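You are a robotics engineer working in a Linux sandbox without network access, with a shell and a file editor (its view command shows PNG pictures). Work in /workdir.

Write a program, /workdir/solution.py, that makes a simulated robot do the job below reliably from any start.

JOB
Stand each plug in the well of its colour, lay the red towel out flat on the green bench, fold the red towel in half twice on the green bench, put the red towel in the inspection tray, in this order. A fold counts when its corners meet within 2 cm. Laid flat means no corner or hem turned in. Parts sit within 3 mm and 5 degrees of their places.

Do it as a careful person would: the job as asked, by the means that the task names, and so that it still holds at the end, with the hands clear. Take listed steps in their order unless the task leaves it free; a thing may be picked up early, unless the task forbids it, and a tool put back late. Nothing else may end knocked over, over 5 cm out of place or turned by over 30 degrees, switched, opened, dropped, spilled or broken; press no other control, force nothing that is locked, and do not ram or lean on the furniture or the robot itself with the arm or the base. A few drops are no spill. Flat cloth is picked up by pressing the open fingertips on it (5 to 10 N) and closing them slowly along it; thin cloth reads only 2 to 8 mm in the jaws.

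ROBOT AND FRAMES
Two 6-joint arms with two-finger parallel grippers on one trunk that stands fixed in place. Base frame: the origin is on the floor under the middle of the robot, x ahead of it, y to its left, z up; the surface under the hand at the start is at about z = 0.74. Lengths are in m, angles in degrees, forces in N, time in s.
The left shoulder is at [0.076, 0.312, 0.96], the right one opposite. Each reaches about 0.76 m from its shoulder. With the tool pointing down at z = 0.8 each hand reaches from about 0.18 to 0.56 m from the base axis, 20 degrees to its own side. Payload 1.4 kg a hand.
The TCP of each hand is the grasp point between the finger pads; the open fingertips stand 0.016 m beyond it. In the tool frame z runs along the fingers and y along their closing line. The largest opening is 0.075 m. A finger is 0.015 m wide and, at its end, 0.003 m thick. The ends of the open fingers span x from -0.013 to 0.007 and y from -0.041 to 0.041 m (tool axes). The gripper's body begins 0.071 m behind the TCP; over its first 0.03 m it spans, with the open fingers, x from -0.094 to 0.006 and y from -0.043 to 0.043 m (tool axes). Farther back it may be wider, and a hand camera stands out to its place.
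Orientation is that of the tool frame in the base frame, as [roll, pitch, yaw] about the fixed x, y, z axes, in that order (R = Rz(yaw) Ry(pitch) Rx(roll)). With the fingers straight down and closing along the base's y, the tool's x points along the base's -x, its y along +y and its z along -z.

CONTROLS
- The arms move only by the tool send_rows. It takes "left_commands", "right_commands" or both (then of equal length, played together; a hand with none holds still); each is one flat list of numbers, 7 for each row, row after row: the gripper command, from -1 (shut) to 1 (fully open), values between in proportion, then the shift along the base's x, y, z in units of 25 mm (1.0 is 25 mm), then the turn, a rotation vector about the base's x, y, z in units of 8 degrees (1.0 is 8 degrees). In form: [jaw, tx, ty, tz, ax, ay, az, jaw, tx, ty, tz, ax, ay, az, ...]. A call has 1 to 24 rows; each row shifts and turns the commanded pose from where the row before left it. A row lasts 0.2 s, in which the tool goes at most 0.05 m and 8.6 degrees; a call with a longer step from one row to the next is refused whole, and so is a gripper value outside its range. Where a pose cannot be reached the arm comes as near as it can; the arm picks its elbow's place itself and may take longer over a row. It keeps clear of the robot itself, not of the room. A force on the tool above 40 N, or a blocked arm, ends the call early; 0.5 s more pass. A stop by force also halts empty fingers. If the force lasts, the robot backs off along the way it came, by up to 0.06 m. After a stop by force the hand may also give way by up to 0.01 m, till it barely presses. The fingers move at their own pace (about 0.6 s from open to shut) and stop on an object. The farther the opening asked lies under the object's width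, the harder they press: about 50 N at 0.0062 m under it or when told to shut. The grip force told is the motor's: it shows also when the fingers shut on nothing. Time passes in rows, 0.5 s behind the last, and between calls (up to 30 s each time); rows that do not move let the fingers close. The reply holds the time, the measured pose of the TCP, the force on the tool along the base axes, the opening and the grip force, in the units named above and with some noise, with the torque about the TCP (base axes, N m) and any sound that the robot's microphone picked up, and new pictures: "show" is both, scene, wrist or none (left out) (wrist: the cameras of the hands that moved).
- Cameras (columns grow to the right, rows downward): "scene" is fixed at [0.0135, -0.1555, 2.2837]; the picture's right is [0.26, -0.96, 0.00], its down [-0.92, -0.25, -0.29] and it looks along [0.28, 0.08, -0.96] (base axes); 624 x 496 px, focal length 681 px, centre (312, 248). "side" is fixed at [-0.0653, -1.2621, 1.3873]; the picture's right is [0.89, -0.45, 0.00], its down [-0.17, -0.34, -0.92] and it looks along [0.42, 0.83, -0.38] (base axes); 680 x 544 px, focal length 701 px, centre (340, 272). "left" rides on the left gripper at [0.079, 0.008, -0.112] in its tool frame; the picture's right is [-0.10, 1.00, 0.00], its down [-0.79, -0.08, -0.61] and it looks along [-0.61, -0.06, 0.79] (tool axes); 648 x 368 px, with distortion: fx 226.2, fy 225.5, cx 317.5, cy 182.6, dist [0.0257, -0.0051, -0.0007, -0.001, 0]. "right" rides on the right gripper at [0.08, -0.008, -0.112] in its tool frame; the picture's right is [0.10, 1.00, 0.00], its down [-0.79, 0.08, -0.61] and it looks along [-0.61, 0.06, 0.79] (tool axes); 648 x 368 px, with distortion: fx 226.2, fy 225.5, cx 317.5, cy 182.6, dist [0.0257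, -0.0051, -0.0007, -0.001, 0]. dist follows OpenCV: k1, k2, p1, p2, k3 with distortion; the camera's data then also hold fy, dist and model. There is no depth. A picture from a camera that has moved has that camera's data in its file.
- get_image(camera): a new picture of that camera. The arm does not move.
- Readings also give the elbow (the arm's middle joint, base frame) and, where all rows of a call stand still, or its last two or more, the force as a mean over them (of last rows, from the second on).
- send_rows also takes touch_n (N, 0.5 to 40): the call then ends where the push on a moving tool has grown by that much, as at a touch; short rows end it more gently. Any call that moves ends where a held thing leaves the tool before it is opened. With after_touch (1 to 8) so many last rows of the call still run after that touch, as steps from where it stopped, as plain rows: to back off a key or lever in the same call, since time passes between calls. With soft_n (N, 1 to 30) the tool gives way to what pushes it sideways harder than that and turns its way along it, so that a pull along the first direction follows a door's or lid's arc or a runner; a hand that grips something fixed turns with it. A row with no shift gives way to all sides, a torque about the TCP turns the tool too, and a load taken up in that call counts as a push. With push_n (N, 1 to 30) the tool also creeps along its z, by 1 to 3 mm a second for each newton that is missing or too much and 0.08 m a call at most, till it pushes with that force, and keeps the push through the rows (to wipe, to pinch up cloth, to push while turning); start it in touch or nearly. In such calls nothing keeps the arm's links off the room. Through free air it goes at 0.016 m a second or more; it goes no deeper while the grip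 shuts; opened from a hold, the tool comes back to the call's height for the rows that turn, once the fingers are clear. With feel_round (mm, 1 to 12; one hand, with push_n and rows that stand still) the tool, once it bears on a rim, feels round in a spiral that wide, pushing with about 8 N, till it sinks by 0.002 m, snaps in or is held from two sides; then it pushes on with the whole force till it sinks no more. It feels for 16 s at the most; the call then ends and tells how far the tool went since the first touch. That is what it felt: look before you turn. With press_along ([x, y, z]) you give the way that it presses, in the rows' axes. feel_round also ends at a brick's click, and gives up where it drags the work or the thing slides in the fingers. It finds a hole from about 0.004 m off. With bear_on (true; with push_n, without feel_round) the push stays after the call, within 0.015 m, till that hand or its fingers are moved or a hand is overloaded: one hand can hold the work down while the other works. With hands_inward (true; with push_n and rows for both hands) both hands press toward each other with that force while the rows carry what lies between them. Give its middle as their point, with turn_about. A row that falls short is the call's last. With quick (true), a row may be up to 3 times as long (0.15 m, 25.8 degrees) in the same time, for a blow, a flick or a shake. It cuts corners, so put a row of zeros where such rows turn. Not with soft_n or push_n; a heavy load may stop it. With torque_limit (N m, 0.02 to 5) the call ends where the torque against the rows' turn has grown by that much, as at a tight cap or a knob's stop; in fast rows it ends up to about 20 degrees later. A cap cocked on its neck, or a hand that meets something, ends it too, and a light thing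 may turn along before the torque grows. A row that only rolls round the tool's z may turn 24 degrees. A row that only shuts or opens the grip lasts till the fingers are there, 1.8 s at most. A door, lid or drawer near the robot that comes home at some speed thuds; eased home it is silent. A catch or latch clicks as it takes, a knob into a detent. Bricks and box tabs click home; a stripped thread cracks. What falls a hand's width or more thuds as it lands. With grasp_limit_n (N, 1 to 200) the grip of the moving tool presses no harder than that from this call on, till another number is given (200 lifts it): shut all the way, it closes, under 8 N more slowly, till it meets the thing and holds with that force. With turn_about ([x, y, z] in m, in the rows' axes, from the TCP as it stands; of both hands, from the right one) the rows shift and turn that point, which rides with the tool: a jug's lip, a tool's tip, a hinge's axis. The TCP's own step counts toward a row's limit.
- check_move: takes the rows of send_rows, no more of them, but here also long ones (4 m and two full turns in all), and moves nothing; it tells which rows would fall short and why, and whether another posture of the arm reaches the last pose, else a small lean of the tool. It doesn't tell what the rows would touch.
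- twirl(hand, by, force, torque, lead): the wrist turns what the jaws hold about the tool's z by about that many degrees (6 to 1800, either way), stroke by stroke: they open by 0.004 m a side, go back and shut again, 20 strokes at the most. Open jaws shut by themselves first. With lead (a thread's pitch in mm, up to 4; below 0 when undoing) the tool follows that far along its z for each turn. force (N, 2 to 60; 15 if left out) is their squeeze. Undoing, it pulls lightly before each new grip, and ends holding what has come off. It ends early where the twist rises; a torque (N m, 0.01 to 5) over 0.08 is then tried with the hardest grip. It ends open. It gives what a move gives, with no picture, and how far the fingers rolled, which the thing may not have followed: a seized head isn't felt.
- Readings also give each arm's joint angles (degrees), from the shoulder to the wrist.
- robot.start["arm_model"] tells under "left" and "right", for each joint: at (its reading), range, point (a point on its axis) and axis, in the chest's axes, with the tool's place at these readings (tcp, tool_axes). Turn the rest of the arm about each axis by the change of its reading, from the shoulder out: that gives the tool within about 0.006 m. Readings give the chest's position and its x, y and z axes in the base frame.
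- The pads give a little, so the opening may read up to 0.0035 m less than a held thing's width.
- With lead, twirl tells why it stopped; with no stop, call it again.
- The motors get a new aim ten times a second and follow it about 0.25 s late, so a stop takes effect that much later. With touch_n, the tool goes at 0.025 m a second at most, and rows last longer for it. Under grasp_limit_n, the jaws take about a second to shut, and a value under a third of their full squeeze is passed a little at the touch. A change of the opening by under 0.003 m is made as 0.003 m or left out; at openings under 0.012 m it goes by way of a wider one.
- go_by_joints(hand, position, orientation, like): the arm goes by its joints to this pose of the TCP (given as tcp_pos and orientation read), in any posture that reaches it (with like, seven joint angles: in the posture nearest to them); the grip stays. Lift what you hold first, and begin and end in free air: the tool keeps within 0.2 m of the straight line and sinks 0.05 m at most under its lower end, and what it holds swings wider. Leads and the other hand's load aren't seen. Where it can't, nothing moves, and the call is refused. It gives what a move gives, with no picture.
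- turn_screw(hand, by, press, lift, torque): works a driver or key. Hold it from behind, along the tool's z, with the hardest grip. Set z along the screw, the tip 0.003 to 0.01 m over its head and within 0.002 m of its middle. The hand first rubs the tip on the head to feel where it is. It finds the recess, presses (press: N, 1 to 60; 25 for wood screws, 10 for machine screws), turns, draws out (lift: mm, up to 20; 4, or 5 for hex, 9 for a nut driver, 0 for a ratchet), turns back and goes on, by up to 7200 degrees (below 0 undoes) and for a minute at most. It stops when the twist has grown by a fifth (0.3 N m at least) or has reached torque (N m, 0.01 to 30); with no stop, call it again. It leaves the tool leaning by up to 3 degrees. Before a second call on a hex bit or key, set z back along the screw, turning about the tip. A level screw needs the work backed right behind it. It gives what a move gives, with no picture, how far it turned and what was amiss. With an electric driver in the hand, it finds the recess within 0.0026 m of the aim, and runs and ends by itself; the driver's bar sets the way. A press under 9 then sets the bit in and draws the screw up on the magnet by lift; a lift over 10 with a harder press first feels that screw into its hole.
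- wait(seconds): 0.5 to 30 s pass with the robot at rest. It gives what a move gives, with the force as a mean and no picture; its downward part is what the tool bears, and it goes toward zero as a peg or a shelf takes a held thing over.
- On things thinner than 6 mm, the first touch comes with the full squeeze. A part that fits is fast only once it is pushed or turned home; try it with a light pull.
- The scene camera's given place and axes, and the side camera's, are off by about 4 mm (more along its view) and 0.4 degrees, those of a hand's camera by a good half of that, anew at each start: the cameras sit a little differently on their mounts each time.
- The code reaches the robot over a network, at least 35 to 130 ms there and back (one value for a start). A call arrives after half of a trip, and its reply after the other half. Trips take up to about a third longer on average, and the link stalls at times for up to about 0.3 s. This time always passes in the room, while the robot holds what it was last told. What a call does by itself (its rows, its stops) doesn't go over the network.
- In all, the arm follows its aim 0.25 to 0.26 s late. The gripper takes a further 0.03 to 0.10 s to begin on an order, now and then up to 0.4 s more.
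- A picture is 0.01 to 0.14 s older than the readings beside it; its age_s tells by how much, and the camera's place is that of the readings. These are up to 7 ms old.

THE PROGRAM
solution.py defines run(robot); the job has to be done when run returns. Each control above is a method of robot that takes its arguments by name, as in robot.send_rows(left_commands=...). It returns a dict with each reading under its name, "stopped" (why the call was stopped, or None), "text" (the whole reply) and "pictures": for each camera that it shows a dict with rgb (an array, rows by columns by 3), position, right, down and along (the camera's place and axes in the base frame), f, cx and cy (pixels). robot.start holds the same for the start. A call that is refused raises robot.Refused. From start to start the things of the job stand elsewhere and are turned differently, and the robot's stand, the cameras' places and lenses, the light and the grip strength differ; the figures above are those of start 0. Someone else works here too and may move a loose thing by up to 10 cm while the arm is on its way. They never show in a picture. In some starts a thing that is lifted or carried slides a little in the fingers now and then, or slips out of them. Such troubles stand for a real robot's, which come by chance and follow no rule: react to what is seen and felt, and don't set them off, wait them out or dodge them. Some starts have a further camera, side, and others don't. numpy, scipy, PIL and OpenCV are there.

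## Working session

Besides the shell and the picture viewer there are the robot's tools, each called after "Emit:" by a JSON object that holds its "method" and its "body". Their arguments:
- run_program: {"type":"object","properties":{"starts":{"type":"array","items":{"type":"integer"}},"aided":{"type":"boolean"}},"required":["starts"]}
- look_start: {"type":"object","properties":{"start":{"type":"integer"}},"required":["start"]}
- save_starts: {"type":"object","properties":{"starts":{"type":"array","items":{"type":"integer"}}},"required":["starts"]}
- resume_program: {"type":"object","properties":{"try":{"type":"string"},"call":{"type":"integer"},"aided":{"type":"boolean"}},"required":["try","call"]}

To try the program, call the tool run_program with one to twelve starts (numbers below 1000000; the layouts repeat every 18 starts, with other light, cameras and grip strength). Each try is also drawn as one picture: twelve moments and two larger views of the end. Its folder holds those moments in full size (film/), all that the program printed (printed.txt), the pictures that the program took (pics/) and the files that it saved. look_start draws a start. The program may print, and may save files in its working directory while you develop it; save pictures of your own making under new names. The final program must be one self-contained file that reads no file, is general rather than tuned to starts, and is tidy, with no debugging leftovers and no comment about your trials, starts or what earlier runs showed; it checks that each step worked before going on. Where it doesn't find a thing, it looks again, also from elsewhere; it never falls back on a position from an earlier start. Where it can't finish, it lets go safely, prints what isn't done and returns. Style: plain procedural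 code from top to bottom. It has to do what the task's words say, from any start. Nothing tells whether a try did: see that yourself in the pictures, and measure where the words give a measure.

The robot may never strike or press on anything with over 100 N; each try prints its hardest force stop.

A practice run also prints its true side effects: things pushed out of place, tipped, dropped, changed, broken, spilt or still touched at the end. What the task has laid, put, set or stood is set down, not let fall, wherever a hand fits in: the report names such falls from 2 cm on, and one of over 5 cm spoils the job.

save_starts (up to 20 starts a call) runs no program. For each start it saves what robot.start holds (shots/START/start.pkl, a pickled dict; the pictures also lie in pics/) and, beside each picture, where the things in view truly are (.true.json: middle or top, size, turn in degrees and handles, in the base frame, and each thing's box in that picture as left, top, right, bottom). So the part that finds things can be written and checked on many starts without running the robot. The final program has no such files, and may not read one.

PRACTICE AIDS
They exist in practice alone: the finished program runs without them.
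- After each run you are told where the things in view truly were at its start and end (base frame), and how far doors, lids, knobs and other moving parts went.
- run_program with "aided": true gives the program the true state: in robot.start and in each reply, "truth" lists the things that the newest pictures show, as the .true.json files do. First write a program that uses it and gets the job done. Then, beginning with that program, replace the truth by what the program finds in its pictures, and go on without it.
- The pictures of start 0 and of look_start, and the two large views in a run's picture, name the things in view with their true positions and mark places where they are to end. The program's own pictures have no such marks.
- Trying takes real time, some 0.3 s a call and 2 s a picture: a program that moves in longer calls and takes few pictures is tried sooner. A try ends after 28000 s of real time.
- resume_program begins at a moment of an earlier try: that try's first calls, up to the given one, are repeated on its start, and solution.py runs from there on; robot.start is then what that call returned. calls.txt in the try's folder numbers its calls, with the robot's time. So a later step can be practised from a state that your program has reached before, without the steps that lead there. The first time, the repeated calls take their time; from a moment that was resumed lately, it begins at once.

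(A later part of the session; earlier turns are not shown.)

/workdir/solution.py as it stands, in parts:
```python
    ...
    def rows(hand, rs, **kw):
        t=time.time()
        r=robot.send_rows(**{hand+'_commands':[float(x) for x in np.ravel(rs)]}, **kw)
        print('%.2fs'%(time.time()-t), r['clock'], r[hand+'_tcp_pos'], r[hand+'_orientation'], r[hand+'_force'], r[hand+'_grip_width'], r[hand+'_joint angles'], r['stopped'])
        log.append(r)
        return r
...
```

View /workdir/dev/a.png

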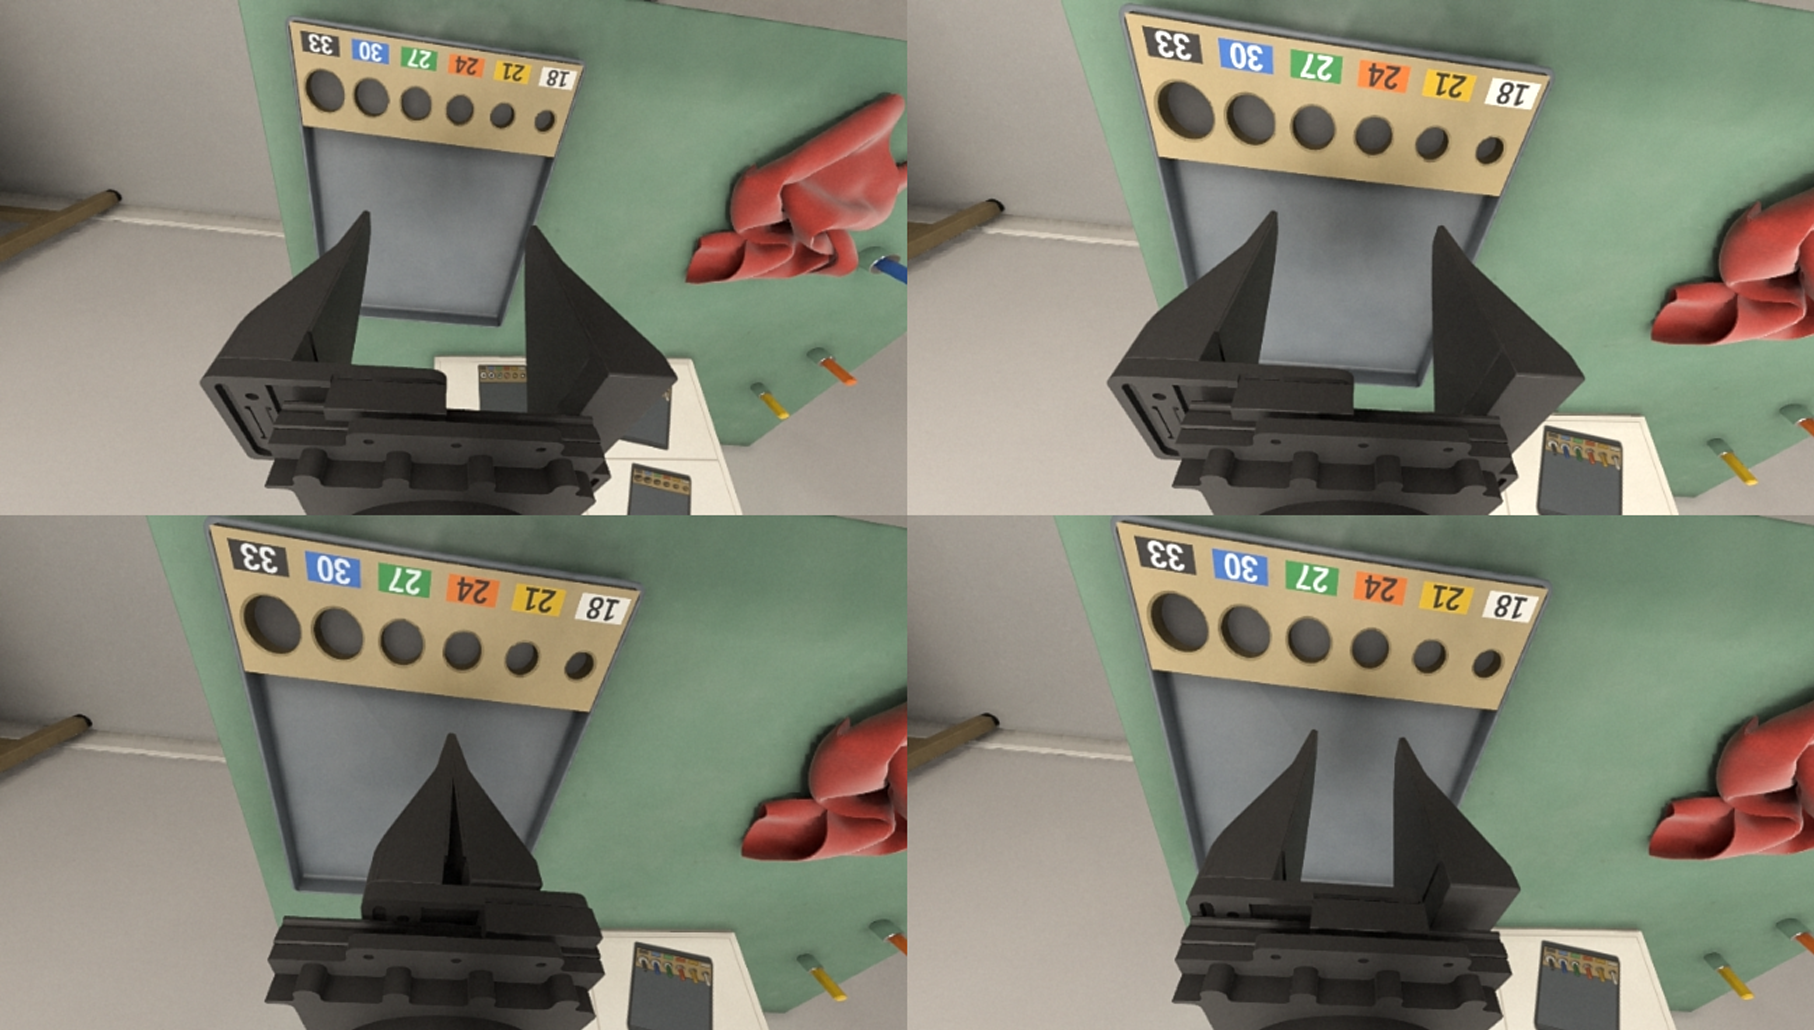

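```bash
mkdir -p /workdir/dev && cd /workdir/dev && cat > base0.py << 'EOF'
import numpy as np, cv2, pickle, time
from scipy.spatial.transform import Rotation
EX,EY,EZ=np.eye(3)
SIDE={'left':1.0,'right':-1.0}
def rot(v): return Rotation.from_rotvec(v).as_matrix()
def rotvec(R): return Rotation.from_matrix(R).as_rotvec()
def unit(v):
    v=np.asarray(v,float); return v/max(np.linalg.norm(v),1e-12)
DOWN=np.diag([-1.,1.,-1.])
def tool_axes(yaw=0.,lean=0.,toward=None):
    """yaw deg; lean deg: fingers point toward heading `toward` (deg)"""
    R=rot(EZ*np.radians(yaw))@DOWN
    t=np.radians(yaw if toward is None else toward)
    return rot(np.array([np.sin(t),-np.cos(t),0])*np.radians(lean))@R
L1,L2,BEND,L3,TCPX,TCPZ=0.264,0.2523,np.radians(13.76),0.074,0.044,0.1665
LIM=np.radians([[-148,148],[-88,118],[2,175],[-88,88],[-88,88],[-118,118]])
def shoulder(hand): return np.array([0.06,0.3*SIDE[hand],0.96])
def fk(hand,q):
    """q: heading, shoulder, elbow, wrist pitch, wrist side, roll"""
    R=rot(EZ*q[0]); p=shoulder(hand); pts=[p]; axes=[EZ]
    p=p+0.02*R[:,0]; pts.append(p); axes.append(R[:,1]); R=R@rot(EY*q[1])
    p=p+L1*R[:,2]; pts.append(p); axes.append(R[:,1]); R=R@rot(EY*q[2])
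    p=p+L2*(R@rot(-EY*BEND))[:,2]; pts.append(p); axes.append(R[:,1]); R=R@rot(EY*q[3])
    p=p+L3*R[:,2]; pts.append(p); axes.append(R[:,0]); R=R@rot(EX*q[4])
    pts.append(p); axes.append(R[:,2]); R=R@rot(EZ*q[5])
    return p+R@[TCPX,0,TCPZ],R,np.array(pts),np.array(axes)
def ik(hand,p,R):
    w=p-R@[TCPX,0,TCPZ]-shoulder(hand)
    h=np.arctan2(w[1],w[0])
    M=rot(-EZ*h)@R
    side=-np.arcsin(np.clip(M[1,2],-1,1)); pitch=np.arctan2(M[0,2],M[2,2])%(2*np.pi)
    roll=np.arctan2(M[1,0],M[1,1])
    r=np.hypot(w[0],w[1])-0.02-L3*np.sin(pitch); z=w[2]-L3*np.cos(pitch)
    c=(r*r+z*z-L1**2-L2**2)/(2*L1*L2)
    if abs(c)>1: return None
    e=np.arccos(c)
    s=np.arctan2(r,z)-np.arctan2(L2*np.sin(e),L1+L2*np.cos(e))
    return np.array([h,s,e+BEND,pitch-s-e-BEND,side,roll])
def margin(hand,p,R):
    q=ik(hand,np.asarray(p,float),R)
    if q is None: return -99
    return np.degrees(min((q-LIM[:,0]).min(),(LIM[:,1]-q).min(),q[2]-BEND-np.radians(10)))
def read_pose(r,hand):
    return np.array(r[hand+'_tcp_pos']),Rotation.from_euler('xyz',r[hand+'_orientation'],degrees=True).as_matrix()
def project(cam,P):
    P=np.atleast_2d(P)-cam['position']
    z=P@cam['along']; x=P@cam['right']/z; y=P@cam['down']/z
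    if 'dist' in cam:
        k1,k2,p1,p2,k3=cam['dist']; r2=x*x+y*y; g=1+k1*r2+k2*r2*r2+k3*r2**3
        x,y=x*g+2*p1*x*y+p2*(r2+2*x*x),y*g+p1*(r2+2*y*y)+2*p2*x*y
    return np.stack([cam['cx']+cam['f']*x,cam['cy']+cam.get('fy',cam['f'])*y],-1)
class Bot:
    def __init__(s,robot):
        s.robot=robot; s.r=robot.start; s.jaw={h:(1.0 if robot.start[h+'_grip_width']>0.06 else -1.0) for h in SIDE}; s.log=[robot.start]; s.truth=robot.start.get('truth')
    def pose(s,h): return read_pose(s.r,h)
    def send(s,rows,**kw):
        n=max(len(v) for v in rows.values())
        for i in range(0,n,24):
            k=dict(kw)
            if i+24<n: k.pop('show',None)
            s.r=s.robot.send_rows(**{h+'_commands':[float(x) for x in np.ravel(v[i:i+24])] for h,v in rows.items()},**k)
            if s.r.get('pictures'): s.log.append(s.r); s.truth=s.r.get('truth')
            if s.r['stopped']: print('stopped',s.r['stopped']); break
        return s.r
    def path(s,paths,step=0.03,turn=7.,**kw):
        """paths: hand -> list of (p,R)"""
        cur={h:s.pose(h) for h in paths}; rows={h:[] for h in paths}
        for i in range(len(next(iter(paths.values())))):
            d={h:(np.asarray(paths[h][i][0])-cur[h][0],np.degrees(rotvec(paths[h][i][1]@cur[h][1].T))) for h in paths}
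            n=int(max(1,max(np.ceil(max(np.linalg.norm(a)/step,np.linalg.norm(b)/turn)) for a,b in d.values())))
            for h in paths:
                rows[h]+=[[s.jaw[h],*(d[h][0]/n/0.025),*(d[h][1]/n/8)]]*n; cur[h]=(np.asarray(paths[h][i][0],float),paths[h][i][1])
        return s.send(rows,**kw)
    def go(s,h,p,R=None,**kw):
        return s.path({h:[(np.asarray(p,float),s.pose(h)[1] if R is None else R)]},**kw)
    def grip(s,h,w,n=1,**kw):
        s.jaw[h]=float(np.clip(w/0.075*2-1,-1,1)); return s.send({h:[[s.jaw[h],0,0,0,0,0,0]]*n},**kw)
    def look(s,cam):
        r=s.robot.get_image(camera=cam); s.truth=r.get('truth'); s.log.append({**s.r,**r}); return r['pictures'][cam]
    def thing(s,name): return [t for t in s.truth if t['name']==name][-1]
    def say(s,h,tag=''):
        r=s.r; print(tag,r['clock'],h,r[h+'_tcp_pos'],r[h+'_orientation'],'F',r[h+'_force'],'w',r[h+'_grip_width'],r[h+'_grip_force'],r['stopped'])
    def save(s): pickle.dump(s.log,open('log.pkl','wb'))
EOF
python3 -c "
from base0 import *
for s in [0,4,7,15]:
    d=pickle.load(open(f'../shots/{s}/start.pkl','rb'))
    for h in SIDE:
        p,R=read_pose(d,h); q=ik(h,p,R); print(np.degrees(q).round(1), d[h+'_joint angles'], np.abs(fk(h,q)[0]-p).max(), np.abs(fk(h,q)[1]-R).max())
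        c=d['pictures'][h]; print('   ',(R.T@(c['position']-p)).round(4),(R.T@c['right']).round(3),(R.T@c['along']).round(3), c['f'],c['cx'],c['cy'],c['dist'])
for lean in [0,15,30,45,60]:
  for z in [0.756,0.85,1.0,1.15,1.25]:
    rs=[r for r in np.arange(0.05,0.85,0.005) if margin('right',[0.06+r,-0.3,z],tool_axes(0,lean))>3]
    print(lean,z,(round(min(rs),3),round(max(rs),3)) if rs else None,end=' | ')
  print()
"
cat > exp_cal.py << 'EOF'
def run(robot):
    b=Bot(robot); rng=np.random.default_rng(1)
    bench=b.thing('green bench'); c=np.array(bench['top'])
    b.go('left',[0.25,0.5,1.0],tool_axes(0))
    for h in ['right','left']:
        n=0
        while n<28:
            p=np.array([rng.uniform(0.25,0.56),c[1]+(rng.uniform(-0.42,0.2) if h=='right' else rng.uniform(-0.1,0.42)),rng.uniform(0.85,0.98)])
            head=np.degrees(np.arctan2(*(p-shoulder(h))[1::-1]))
            R=tool_axes(head*0.5+rng.uniform(-60,60),rng.uniform(-5,35),head+rng.uniform(-40,40))
            p0,R0=b.pose(h); w=rotvec(R@R0.T)
            if min(margin(h,p0+(p-p0)*t,rot(w*t)@R0) for t in np.linspace(0.1,1,10))<6: continue
            n+=1
            b.go(h,p,R,step=0.045,turn=8.4,show='wrist'); b.say(h)
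        b.go(h,[0.25,0.5*SIDE[h],1.0],tool_axes(0)); b.look('scene')
    b.save()
EOF
cat base0.py exp_cal.py > ../solution.py
```

```text
[ 38.6   5.  103.4  71.5  -0.4  38.4] [-38.6, 4.9, 0.0, 103.4, 71.4, 90.4, -38.4] 3.3306690738754696e-16 3.3306690738754696e-16
    [ 0.079   0.0066 -0.1117] [-0.098  0.995  0.   ] [-0.609 -0.06   0.791] 226.2 317.5 182.6 [ 0.0257 -0.0051 -0.0007 -0.001   0.    ]
[32.6 18.6 86.6 74.4 -0.5 32.4] [32.6, 18.6, 0.0, 86.7, 74.3, 89.6, 32.4] 2.220446049250313e-16 1.487525380650112e-16
    [ 0.0794 -0.0082 -0.1125] [0.097 0.995 0.001] [-0.609  0.058  0.791] 226.2 317.5 182.6 [ 0.0257 -0.0051 -0.0007 -0.001   0.    ]
[22.6  5.8 92.6 81.7 -0.4 22.5] [-22.6, 5.9, 0.0, 92.5, 81.7, 90.4, -22.5] 2.220446049250313e-16 2.220446049250313e-16
    [ 0.0798  0.0071 -0.1116] [-0.099  0.995 -0.001] [-0.609 -0.06   0.791] 226.2 317.5 182.6 [ 0.0257 -0.0051 -0.0007 -0.001   0.    ]
[10.1  5.8 88.7 85.3 -0.3  9.9] [10.1, 5.8, 0.0, 88.7, 85.2, 89.8, 9.9] 0.0 2.220446049250313e-16
    [ 0.0795 -0.0083 -0.1127] [ 0.097  0.995 -0.001] [-0.609  0.06   0.791] 226.2 317.5 182.6 [ 0.0257 -0.0051 -0.0007 -0.001   0.    ]
[ 4.1  0.8 96.3 83.3  0.5  4.4] [-4.1, 0.9, 0.0, 96.2, 83.3, 89.6, -4.4] 2.220446049250313e-16 1.3530843112619095e-16
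    [ 0.0782  0.0084 -0.1116] [-0.098  0.995 -0.001] [-0.61  -0.059  0.79 ] 226.2 317.5 182.6 [ 0.0257 -0.0051 -0.0007 -0.001   0.    ]
[47.6 24.  79.2 76.4 -0.4 47.2] [47.6, 24.1, 0.0, 79.1, 76.5, 89.6, 47.3] 1.3877787807814457e-16 2.220446049250313e-16
    [ 0.0792 -0.0072 -0.1128] [0.096 0.995 0.   ] [-0.61   0.059  0.79 ] 226.2 317.5 182.6 [ 0.0257 -0.0051 -0.0007 -0.001   0.    ]
[  8.8   6.9 101.8  71.5  -0.4   8.5] [-8.8, 6.9, 0.0, 101.9, 71.5, 90.5, -8.4] 3.3306690738754696e-16 2.220446049250313e-16
    [ 0.0802  0.0081 -0.1114] [-0.099  0.995 -0.   ] [-0.609 -0.06   0.791] 226.2 317.5 182.6 [ 0.0257 -0.0051 -0.0007 -0.001   0.    ]
[-19.3  10.7  96.8  72.4  -0.3 -19.7] [-19.3, 10.7, 0.0, 96.8, 72.4, 89.8, -19.7] 1.1102230246251565e-16 1.1839487723541708e-16
    [ 0.0804 -0.0078 -0.1122] [0.096 0.995 0.001] [-0.609  0.058  0.791] 226.2 317.5 182.6 [ 0.0257 -0.0051 -0.0007 -0.001   0.    ]
0 0.756 (np.float64(0.07), np.float64(0.485)) | 0 0.85 (np.float64(0.05), np.float64(0.47)) | 0 1.0 (np.float64(0.125), np.float64(0.33)) | 0 1.15 None | 0 1.25 None | 
15 0.756 (np.float64(0.13), np.float64(0.55)) | 15 0.85 (np.float64(0.05), np.float64(0.535)) | 15 1.0 (np.float64(0.08), np.float64(0.46)) | 15 1.15 None | 15 1.25 None | 
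30 0.756 (np.float64(0.2), np.float64(0.61)) | 30 0.85 (np.float64(0.075), np.float64(0.6)) | 30 1.0 (np.float64(0.06), np.float64(0.535)) | 30 1.15 (np.float64(0.27), np.float64(0.325)) | 30 1.25 None | 
45 0.756 (np.float64(0.26), np.float64(0.67)) | 45 0.85 (np.float64(0.2), np.float64(0.66)) | 45 1.0 (np.float64(0.09), np.float64(0.61)) | 45 1.15 (np.float64(0.125), np.float64(0.49)) | 45 1.25 None | 
60 0.756 (np.float64(0.33), np.float64(0.715)) | 60 0.85 (np.float64(0.295), np.float64(0.715)) | 60 1.0 (np.float64(0.125), np.float64(0.675)) | 60 1.15 (np.float64(0.125), np.float64(0.58)) | 60 1.25 (np.float64(0.145), np.float64(0.455)) | 
```

Emit:
{"method": "run_program", "body": {"starts": [0,3,9], "aided": true}}

```text
start 0: the program ran to its end; ended at 127 s after 61 calls; force stops 0; side effects: none; picture: runs/003_start0/film.png
truly, at the start (base frame, m): white setting plug middle [0.318, 0.309, 0.768], turned -30.0 degrees; yellow setting plug middle [0.687, 0.296, 0.768], turned -27.0 degrees; orange setting plug middle [0.59, 0.326, 0.768], turned -151.0 degrees; green setting plug middle [0.267, 0.227, 0.768], turned 3.0 degrees; blue setting plug middle [0.408, 0.246, 0.768], turned -118.0 degrees; black setting plug middle [0.359, 0.365, 0.768], turned 67.0 degrees; red towel middle [0.366, 0.099, 0.758], its own corners [[0.391, 0.105, 0.741], [0.464, 0.021, 0.759], [0.309, 0.124, 0.751], [0.295, 0.215, 0.741]], 23% lying open; green bench top [0.548, -0.03, 0.74], turned -90.0 degrees; inspection tray top [0.447, -0.32, 0.744], turned -90.0 degrees; inspection tray middle [0.408, -0.32, 0.752], turned -90.0 degrees; inspection leaflet middle [0.744, -0.063, 0.873], turned -84.0 degrees
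truly, at the end (base frame, m): white setting plug middle [0.318, 0.309, 0.768], turned -30.0 degrees; yellow setting plug middle [0.687, 0.296, 0.768], turned -27.0 degrees; orange setting plug middle [0.59, 0.326, 0.768], turned -151.0 degrees; green setting plug middle [0.267, 0.227, 0.768], turned 3.0 degrees; blue setting plug middle [0.408, 0.246, 0.768], turned -118.0 degrees; black setting plug middle [0.359, 0.365, 0.768], turned 67.0 degrees; red towel middle [0.366, 0.099, 0.758], its own corners [[0.391, 0.105, 0.741], [0.464, 0.021, 0.759], [0.309, 0.124, 0.751], [0.295, 0.215, 0.741]], 23% lying open; green bench top [0.548, -0.03, 0.74], turned -90.0 degrees; inspection tray top [0.447, -0.32, 0.744], turned -90.0 degrees; inspection tray middle [0.408, -0.32, 0.752], turned -90.0 degrees
w 0.0749 0.0 None
 71.2 left [0.2873, 0.0595, 0.8609] [-174.9, 3.0, 169.0] F [0.1, 0.3, -0.2] w 0.0749 0.0 None
 72.5 left [0.3407, -0.0806, 0.9463] [-161.5, 2.8, 171.4] F [-3.0, 3.1, -1.7] w 0.0749 0.1 None
 74.7 left [0.378, 0.2263, 0.8699] [178.5, -4.3, 160.7] F [1.4, -0.1, -0.8] w 0.0749 0.0 None
 76.5 left [0.3195, 0.0869, 0.9107] [-173.2, -1.7, -154.4] F [3.1, -1.0, 0.0] w 0.0749 0.1 None
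 78.3 left [0.5112, -0.0974, 0.8609] [-154.1, 0.6, -145.1] F [-3.5, 3.2, -1.3] w 0.0749 0.0 None
 80.2 left [0.287, 0.0691, 0.8944] [-168.6, -2.4, -157.3] F [1.6, -1.2, 0.4] w 0.0749 0.1 None
 82.8 left [0.5383, 0.1952, 0.8663] [177.7, 13.6, 127.3] F [-3.2, 0.8, 0.7] w 0.0749 0.1 None
 85.4 left [0.4449, 0.1901, 0.8532] [-174.5, 25.5, -150.4] F [2.3, -0.7, -0.8] w 0.0749 0.1 None
 88.3 left [0.4586, 0.2291, 0.8721] [-177.4, 0.6, 118.3] F [-3.2, 1.0, -1.0] w 0.0749 0.1 None
 91.3 left [0.4493, 0.3639, 0.893] [178.2, -2.1, -145.1] F [0.8, 0.0, -1.0] w 0.0749 0.0 None
 93.3 left [0.337, 0.1557, 0.925] [-178.0, 11.9, 167.1] F [1.0, 0.7, 0.7] w 0.0749 0.1 None
 95.2 left [0.4417, 0.0003, 0.9034] [-161.2, 8.8, -144.6] F [2.1, -0.3, 0.6] w 0.0749 0.1 None
 98.3 left [0.2705, -0.1028, 0.8771] [-162.5, 30.2, 110.3] F [-2.1, 2.9, -0.3] w 0.0749 0.1 None
 100.3 left [0.3332, 0.168, 0.9497] [176.1, 4.6, 138.9] F [1.9, -1.8, 0.4] w 0.0749 0.0 None
 101.7 left [0.3106, -0.0012, 0.9193] [-174.3, 12.8, 158.2] F [-2.0, 1.6, -0.8] w 0.0749 0.0 None
 104.0 left [0.3172, 0.2751, 0.8849] [-165.8, 6.1, -132.6] F [1.0, -0.7, -0.1] w 0.0749 0.0 None
 105.8 left [0.3048, 0.1225, 0.8988] [-165.5, 5.0, 178.0] F [1.2, -0.1, 0.8] w 0.0749 0.0 None
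 106.8 left [0.2979, 0.0991, 0.9065] [-175.7, 9.2, 175.6] F [-2.9, 2.5, -1.4] w 0.0749 0.1 None
 108.2 left [0.3139, 0.0539, 0.921] [179.4, 0.0, 149.6] F [-2.8, 2.5, -1.4] w 0.0749 0.0 None
 110.9 left [0.4624, 0.3017, 0.8949] [-172.5, 25.9, -125.3] F [-2.7, -0.2, 0.5] w 0.0749 0.1 None
 113.1 left [0.3133, 0.1198, 0.9] [-175.8, 2.8, 176.4] F [-2.9, 2.4, -0.7] w 0.0749 0.0 None
 115.1 left [0.3963, 0.2032, 0.9029] [-169.0, 1.7, -130.0] F [-3.1, 0.5, -0.4] w 0.0749 0.0 None
 117.8 left [0.5025, 0.1112, 0.8852] [153.9, 20.1, 138.8] F [-0.3, 0.4, 0.0] w 0.0749 0.0 None
 119.5 left [0.3746, 0.0541, 0.9756] [-174.6, 18.7, 122.3] F [3.3, -1.3, 0.0] w 0.0749 0.1 None
 121.9 left [0.2795, -0.0194, 0.9776] [-150.4, -0.6, 178.8] F [2.1, -1.5, 0.8] w 0.0749 0.1 None
 123.6 left [0.4593, 0.0974, 0.9061] [-174.6, 6.2, -167.7] F [-3.2, 1.2, -0.1] w 0.0749 0.1 None

start 3: the program ran to its end; ended at 132 s after 61 calls; force stops 0; side effects: none; picture: runs/003_start3/film.png
truly, at the start (base frame, m): white setting plug middle [0.521, 0.341, 0.768], turned -173.0 degrees; yellow setting plug middle [0.506, 0.204, 0.768], turned 120.0 degrees; orange setting plug middle [0.663, 0.331, 0.768], turned -129.0 degrees; green setting plug middle [0.578, 0.323, 0.768], turned 19.0 degrees; blue setting plug middle [0.259, 0.362, 0.768], turned -56.0 degrees; black setting plug middle [0.38, 0.373, 0.768], turned 158.0 degrees; red towel middle [0.358, 0.045, 0.76], its own corners [[0.38, 0.032, 0.741], [0.414, -0.066, 0.759], [0.32, 0.092, 0.754], [0.316, 0.182, 0.748]], 19% lying open; green bench top [0.548, -0.03, 0.74], turned -90.0 degrees; inspection tray top [0.447, -0.32, 0.744], turned -90.0 degrees; inspection tray middle [0.408, -0.32, 0.752], turned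 -90.0 degrees; inspection leaflet middle [0.699, 0.008, 0.873], turned -88.0 degrees
truly, at the end (base frame, m): white setting plug middle [0.521, 0.341, 0.768], turned -173.0 degrees; yellow setting plug middle [0.506, 0.204, 0.768], turned 120.0 degrees; orange setting plug middle [0.663, 0.331, 0.768], turned -129.0 degrees; green setting plug middle [0.578, 0.323, 0.768], turned 19.0 degrees; blue setting plug middle [0.259, 0.362, 0.768], turned -56.0 degrees; black setting plug middle [0.38, 0.373, 0.768], turned 158.0 degrees; red towel middle [0.358, 0.045, 0.76], its own corners [[0.38, 0.032, 0.741], [0.414, -0.066, 0.759], [0.32, 0.092, 0.754], [0.316, 0.182, 0.748]], 19% lying open; green bench top [0.548, -0.03, 0.74], turned -90.0 degrees; inspection tray top [0.447, -0.32, 0.744], turned -90.0 degrees; inspection tray middle [0.408, -0.32, 0.752], turned -90.0 degrees
 0.0 None
 73.2 left [0.2839, 0.0545, 0.8634] [-175.2, 3.0, 168.7] F [-2.8, 2.1, 0.2] w 0.0749 0.1 None
 74.8 left [0.3419, -0.0784, 0.9468] [-161.4, 2.7, 171.4] F [-4.6, 3.1, -1.5] w 0.0749 0.0 None
 77.1 left [0.3766, 0.2246, 0.8715] [178.4, -4.1, 161.0] F [-1.3, 0.6, 0.4] w 0.0749 0.1 None
 78.9 left [0.3245, 0.0873, 0.9095] [-173.0, -1.6, -155.0] F [2.2, -0.7, -0.4] w 0.0749 0.1 None
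 80.8 left [0.5001, -0.0963, 0.8615] [-155.3, 0.0, -144.8] F [4.9, -2.7, 0.4] w 0.0749 0.1 None
 82.6 left [0.2949, 0.0691, 0.895] [-167.7, -2.2, -157.2] F [0.8, -0.4, -1.3] w 0.0749 0.1 None
 85.2 left [0.5353, 0.1918, 0.8632] [178.0, 13.5, 127.0] F [-6.1, 0.4, -0.8] w 0.0749 0.1 None
 87.8 left [0.4459, 0.1935, 0.8539] [-174.3, 25.5, -150.3] F [3.5, -0.8, 0.1] w 0.0749 0.1 None
 90.9 left [0.4594, 0.2306, 0.8718] [-177.8, 0.6, 118.6] F [-0.8, 0.3, 0.2] w 0.0749 0.1 None
 94.0 left [0.449, 0.3611, 0.8928] [178.5, -1.8, -145.7] F [4.0, 0.2, -0.8] w 0.0749 0.2 None
 95.8 left [0.3341, 0.1558, 0.9232] [-178.2, 11.5, 166.7] F [2.9, -1.5, 1.1] w 0.0749 0.0 None
 97.7 left [0.4423, 0.0029, 0.9052] [-161.2, 8.5, -144.2] F [-3.5, 2.2, -0.7] w 0.0749 0.0 None
 100.9 left [0.2721, -0.1046, 0.8771] [-162.6, 30.7, 110.5] F [-0.3, 1.2, 0.4] w 0.0749 0.1 None
 103.0 left [0.3313, 0.1718, 0.9504] [176.5, 4.6, 139.6] F [1.8, -1.3, 0.4] w 0.0749 0.0 None
 104.6 left [0.3157, -0.0057, 0.9192] [-174.5, 12.6, 157.4] F [-2.4, 3.8, -0.5] w 0.0749 0.0 None
 107.0 left [0.3141, 0.2789, 0.8842] [-165.7, 6.2, -131.7] F [2.5, 0.2, -1.0] w 0.0749 0.1 None
 109.0 left [0.3065, 0.1196, 0.8982] [-165.6, 5.0, 177.4] F [-2.2, 1.9, -0.9] w 0.0749 0.0 None
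 110.2 left [0.2983, 0.0982, 0.9086] [-176.0, 9.3, 175.4] F [-3.2, 2.3, -0.5] w 0.0749 0.1 None
 111.6 left [0.3137, 0.0556, 0.9204] [179.5, -0.1, 150.3] F [-2.1, 1.9, -0.1] w 0.0749 0.0 None
 114.5 left [0.4643, 0.3009, 0.8952] [-172.5, 26.1, -125.7] F [-2.5, 0.9, -0.5] w 0.0749 0.1 None
 116.9 left [0.3095, 0.1201, 0.9006] [-175.8, 3.2, 176.7] F [-3.1, 0.5, -0.5] w 0.0749 0.1 None
 118.9 left [0.3971, 0.2026, 0.8985] [-168.9, 1.2, -130.4] F [0.1, -0.1, -0.1] w 0.0749 0.1 None
 121.7 left [0.503, 0.111, 0.8883] [154.1, 20.1, 138.8] F [1.0, -0.2, 0.4] w 0.0749 0.0 None
 123.5 left [0.3749, 0.0559, 0.9729] [-174.7, 18.5, 122.6] F [1.8, -0.3, 0.2] w 0.0749 0.1 None
 125.8 left [0.2798, -0.0209, 0.9804] [-150.6, -0.1, 178.5] F [0.6, 0.6, -0.7] w 0.0749 0.0 None
 127.8 left [0.4612, 0.0955, 0.9079] [-175.0, 5.9, -167.6] F [-4.5, 1.8, -1.8] w 0.0749 0.0 None

start 9: the program ran to its end; ended at 124 s after 61 calls; force stops 0; side effects: none; picture: runs/003_start9/film.png
truly, at the start (base frame, m): white setting plug middle [0.594, 0.304, 0.768], turned -74.0 degrees; yellow setting plug middle [0.523, 0.214, 0.768], turned 48.0 degrees; orange setting plug middle [0.318, 0.245, 0.768], turned 145.0 degrees; green setting plug middle [0.429, 0.241, 0.768], turned -25.0 degrees; blue setting plug middle [0.576, 0.196, 0.768], turned 146.0 degrees; black setting plug middle [0.38, 0.466, 0.768], turned -142.0 degrees; red towel middle [0.446, 0.096, 0.758], its own corners [[0.476, 0.098, 0.741], [0.557, 0.024, 0.756], [0.403, 0.113, 0.741], [0.408, 0.211, 0.741]], 27% lying open; green bench top [0.598, 0.02, 0.74], turned -90.0 degrees; inspection tray top [0.497, -0.27, 0.744], turned -90.0 degrees; inspection tray middle [0.458, -0.27, 0.752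], turned -90.0 degrees
truly, at the end (base frame, m): white setting plug middle [0.594, 0.304, 0.768], turned -74.0 degrees; yellow setting plug middle [0.523, 0.214, 0.768], turned 48.0 degrees; orange setting plug middle [0.318, 0.245, 0.768], turned 145.0 degrees; green setting plug middle [0.429, 0.241, 0.768], turned -25.0 degrees; blue setting plug middle [0.576, 0.196, 0.768], turned 146.0 degrees; black setting plug middle [0.38, 0.466, 0.768], turned -142.0 degrees; red towel middle [0.446, 0.096, 0.758], its own corners [[0.476, 0.098, 0.741], [0.557, 0.024, 0.756], [0.403, 0.113, 0.741], [0.408, 0.211, 0.741]], 27% lying open; green bench top [0.598, 0.02, 0.74], turned -90.0 degrees; inspection tray top [0.497, -0.27, 0.744], turned -90.0 degrees; inspection tray middle [0.458, -0.27, 0.752], turned -90.0 degrees
 -147.2] F [2.5, 0.2, -0.7] w 0.075 0.1 None
 68.0 left [0.4596, 0.2794, 0.872] [-177.6, 0.9, 122.3] F [-4.6, 1.1, 0.7] w 0.075 0.1 None
 71.1 left [0.4498, 0.4133, 0.8969] [178.5, -1.5, -142.0] F [-2.4, -1.6, 0.3] w 0.075 0.0 None
 72.9 left [0.3334, 0.2048, 0.9213] [-179.2, 11.4, 171.2] F [1.8, -1.6, -0.1] w 0.075 0.0 None
 74.8 left [0.4439, 0.0513, 0.9044] [-161.5, 9.5, -141.8] F [-4.2, 0.9, 0.0] w 0.075 0.0 None
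 78.1 left [0.2713, -0.0529, 0.8766] [-163.2, 30.7, 112.0] F [0.4, 0.2, 0.5] w 0.075 0.1 None
 80.1 left [0.335, 0.2169, 0.9537] [175.6, 4.3, 143.5] F [-0.9, 0.3, -1.7] w 0.075 0.0 None
 81.6 left [0.3081, 0.0498, 0.9153] [-175.0, 12.9, 160.3] F [-1.8, 1.2, -0.5] w 0.075 0.0 None
 84.0 left [0.3152, 0.3239, 0.8846] [-165.8, 7.3, -126.7] F [-0.4, -0.7, 0.9] w 0.075 0.1 None
 86.0 left [0.3067, 0.1736, 0.8982] [-166.4, 6.2, -177.8] F [-2.4, 1.1, -1.0] w 0.075 0.0 None
 88.0 left [0.5087, -0.0567, 0.9596] [-155.9, 22.8, -157.3] F [-4.2, 2.4, -1.2] w 0.075 0.0 None
 90.1 left [0.2998, 0.1499, 0.9065] [-177.6, 9.7, -179.5] F [-0.3, -1.0, 0.2] w 0.075 0.1 None
 91.6 left [0.3134, 0.1058, 0.9198] [179.9, 0.1, 152.7] F [-0.1, -0.6, 0.2] w 0.075 0.0 None
 94.5 left [0.4613, 0.3539, 0.8977] [-174.6, 26.3, -122.6] F [1.0, 0.1, -0.2] w 0.075 0.0 None
 96.8 left [0.3118, 0.1687, 0.9005] [-175.8, 3.1, -179.2] F [1.0, -0.5, 0.9] w 0.075 0.0 None
 98.8 left [0.3965, 0.2531, 0.9001] [-169.1, 2.2, -125.8] F [-1.6, 0.1, 0.4] w 0.075 0.0 None
 101.8 left [0.5022, 0.1612, 0.8856] [153.0, 18.7, 141.8] F [-3.5, 1.2, 0.0] w 0.075 0.1 None
 103.3 left [0.4539, 0.0652, 0.9418] [176.7, 7.7, 130.2] F [-4.6, 3.5, -1.7] w 0.075 0.0 None
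 104.6 left [0.3734, 0.1035, 0.9753] [-175.4, 18.4, 125.0] F [2.1, -0.9, 1.6] w 0.075 0.1 None
 106.8 left [0.2777, 0.0302, 0.9793] [-150.3, 1.1, -178.3] F [2.2, -1.3, 1.2] w 0.075 0.0 None
 108.8 left [0.4621, 0.1468, 0.9044] [-175.3, 5.9, -164.7] F [-3.8, 1.1, -0.5] w 0.075 0.1 None
 111.2 left [0.3284, 0.1241, 0.9192] [178.0, 5.6, 122.3] F [2.5, -1.8, 0.9] w 0.075 0.0 None
 113.6 left [0.3967, 0.3369, 0.9359] [-165.3, 26.1, -166.5] F [0.9, 0.1, 1.1] w 0.075 0.2 None
 115.4 left [0.2842, 0.124, 0.8674] [-164.7, 10.1, 169.4] F [-3.0, 0.9, 0.3] w 0.075 0.0 None
 117.5 left [0.4714, 0.2084, 0.9055] [-151.3, 5.6, -135.1] F [-3.8, 0.3, -0.1] w 0.075 0.1 None
 119.3 left [0.3031, 0.3961, 0.8717] [-175.8, 6.7, -137.8] F [2.8, 0.1, -0.2] w 0.075 0.1 None
 121.9 left [0.4188, 0.401, 0.8501] [164.1, 17.6, 145.5] F [-2.0, 0.2, 0.2] w 0.075 0.1 None
```

```bash
cd /workdir; ls runs
```

```text
002_start0
003_start0
003_start3
003_start9
```

```bash
cd /workdir/dev && cat > t1.py << 'EOF'
from base0 import *
log=pickle.load(open('../runs/003_start0/log.pkl','rb'))
ims=[]
for r in log[1:]:
    for h,c in r['pictures'].items():
        if h=='scene': continue
        im=cv2.cvtColor(c['rgb'],cv2.COLOR_RGB2BGR).copy()
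        for cx,cy,sx,sy,z in [(0.548,-0.03,0.34,0.45,0.74),(0.408,-0.32,0.165,0.125,0.764)]:
            C=np.array([[cx-sx,cy-sy,z],[cx+sx,cy-sy,z],[cx+sx,cy+sy,z],[cx-sx,cy+sy,z]])
            P=np.concatenate([np.linspace(C[i],C[(i+1)%4],40) for i in range(4)])
            d=(P-c['position']); P=P[(d@c['along'])/np.linalg.norm(d,axis=1)>0.45]
            for u in project(c,P): cv2.circle(im,tuple(np.round(u).astype(int).tolist()),1,(255,0,255),-1)
        ims.append(im)
sel=[ims[i] for i in [0,1,2,3,4,5,30,31,32]]
cv2.imwrite('a.png',np.vstack([np.hstack(sel[i:i+3]) for i in (0,3,6)]))
EOF
python3 t1.py
```

```text
(no output)
```

View /workdir/dev/a.png

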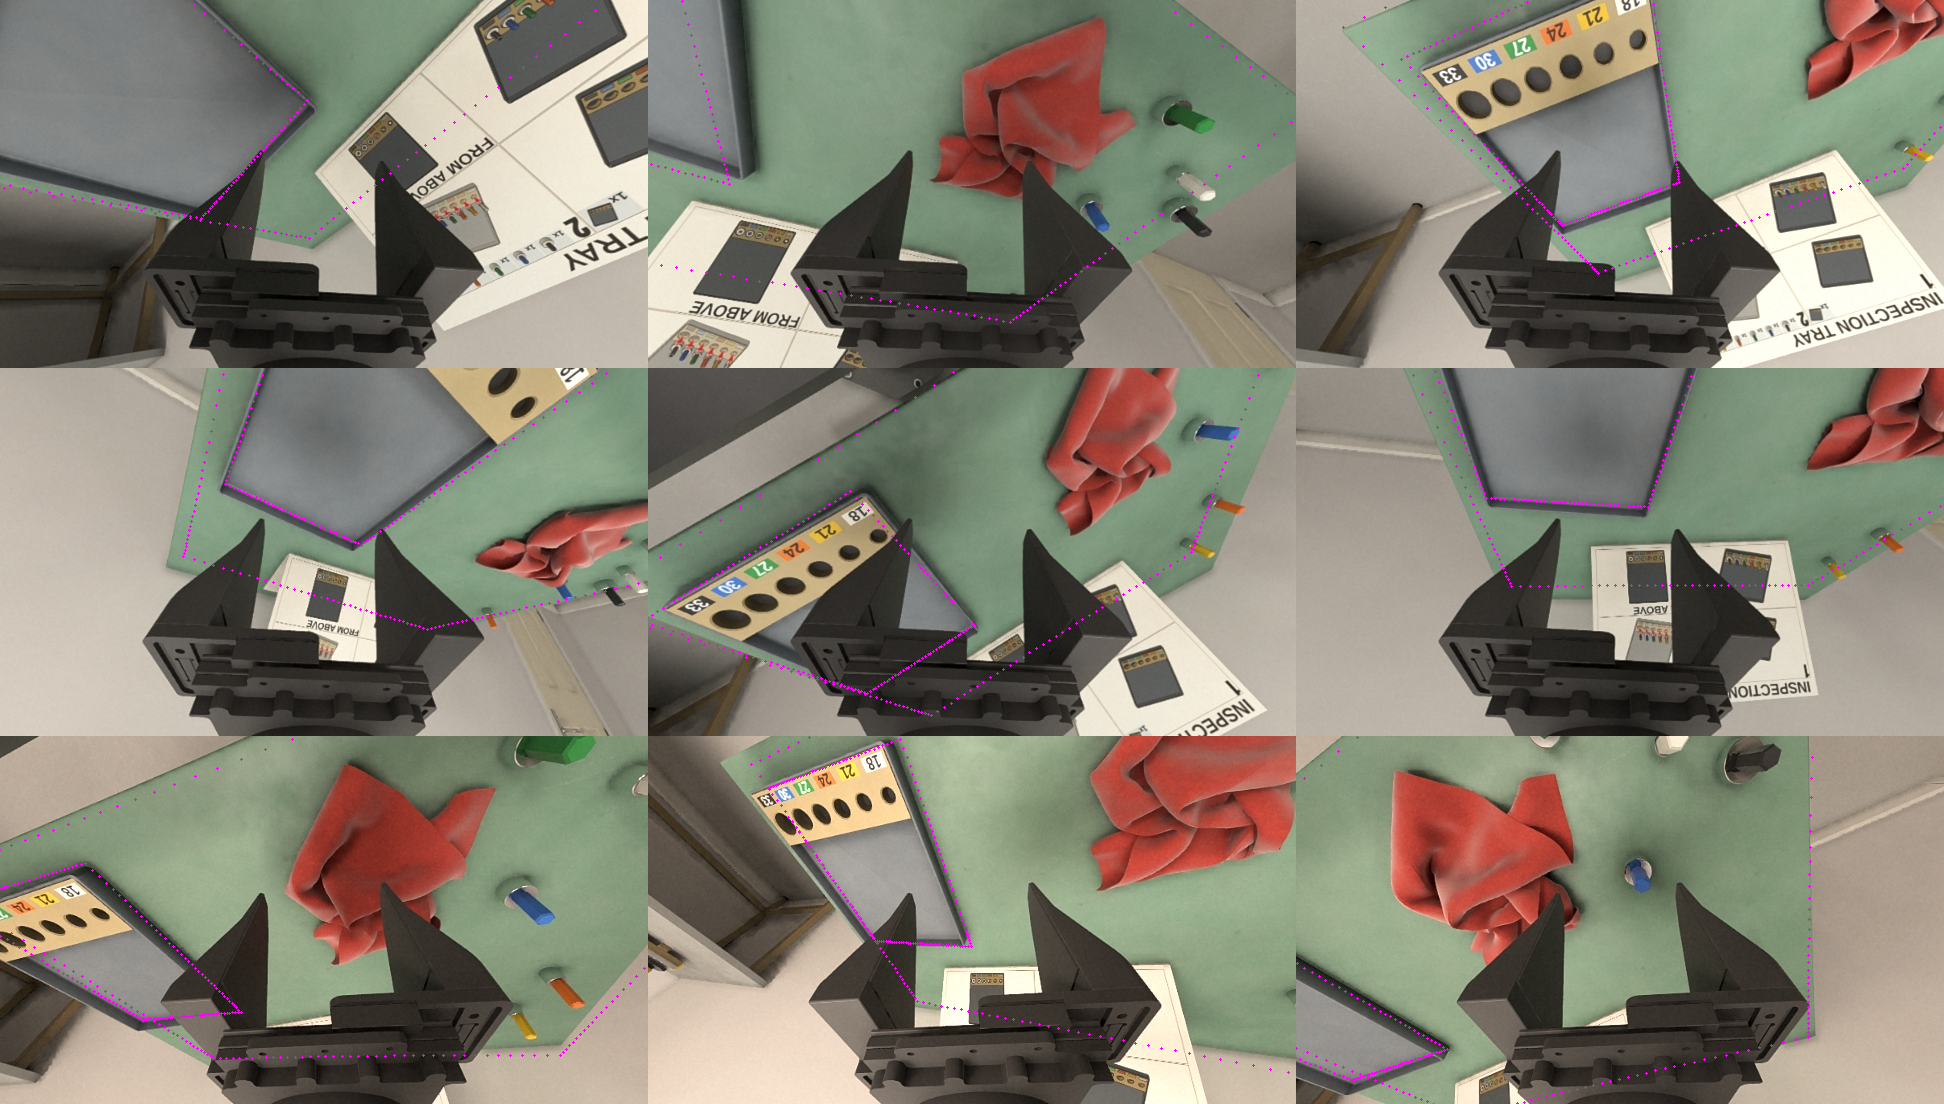

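```bash
cd /workdir/dev && cat > t2.py << 'EOF'
from base0 import *
from scipy.optimize import least_squares
log=pickle.load(open('../runs/002_start0/log.pkl','rb'))
c=[r for r in log if 'right' in r.get('pictures',{})][0]['pictures']['right']
def moved(c,x):
    R=rot(x[3:]); return {**c,'position':c['position']+x[:3],'right':R@c['right'],'down':R@c['down'],'along':R@c['along']}
uv=np.array([[289,17],[584,61],[501,326]])/1.4
P=np.array([[0.243,-0.445,0.764],[0.243,-0.195,0.764],[0.573,-0.195,0.764]])
s=least_squares(lambda x:np.r_[(project(moved(c,x),P)-uv).ravel(),(project(moved(c,x),[[0.888,0.42,0.74]])-np.array([749,446])/1.4).ravel(),x[:3]/0.01*0.3,x[3:]/0.06*.3],np.zeros(6))
print(s.x[:3],np.degrees(s.x[3:]),s.fun)
c2=moved(c,s.x)
X,Y=np.meshgrid(np.arange(0.36,0.23,-0.0002),np.arange(-0.18,-0.46,-0.0002),indexing='ij')
u=project(c2,np.stack([X.ravel(),Y.ravel(),X.ravel()*0+0.762],1)).reshape(*X.shape,2).astype(np.float32)
im=cv2.remap(cv2.cvtColor(c['rgb'],cv2.COLOR_RGB2BGR),u[...,0],u[...,1],cv2.INTER_CUBIC)
im[::50,:,2]=255; im[:,::50,2]=255
cv2.imwrite('a.png',im)
EOF
python3 t2.py
```

```text
[ 0.00662673 -0.00056872  0.01599463] [-0.62470983  3.75902991  1.32017331] [-0.04276226  0.00849921  0.0406191   0.03241719  0.00469143 -0.04659962
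  0.00280833  0.0061476   0.19880189 -0.01706155  0.47983905 -0.05451622
  0.32803724  0.11520685]
```

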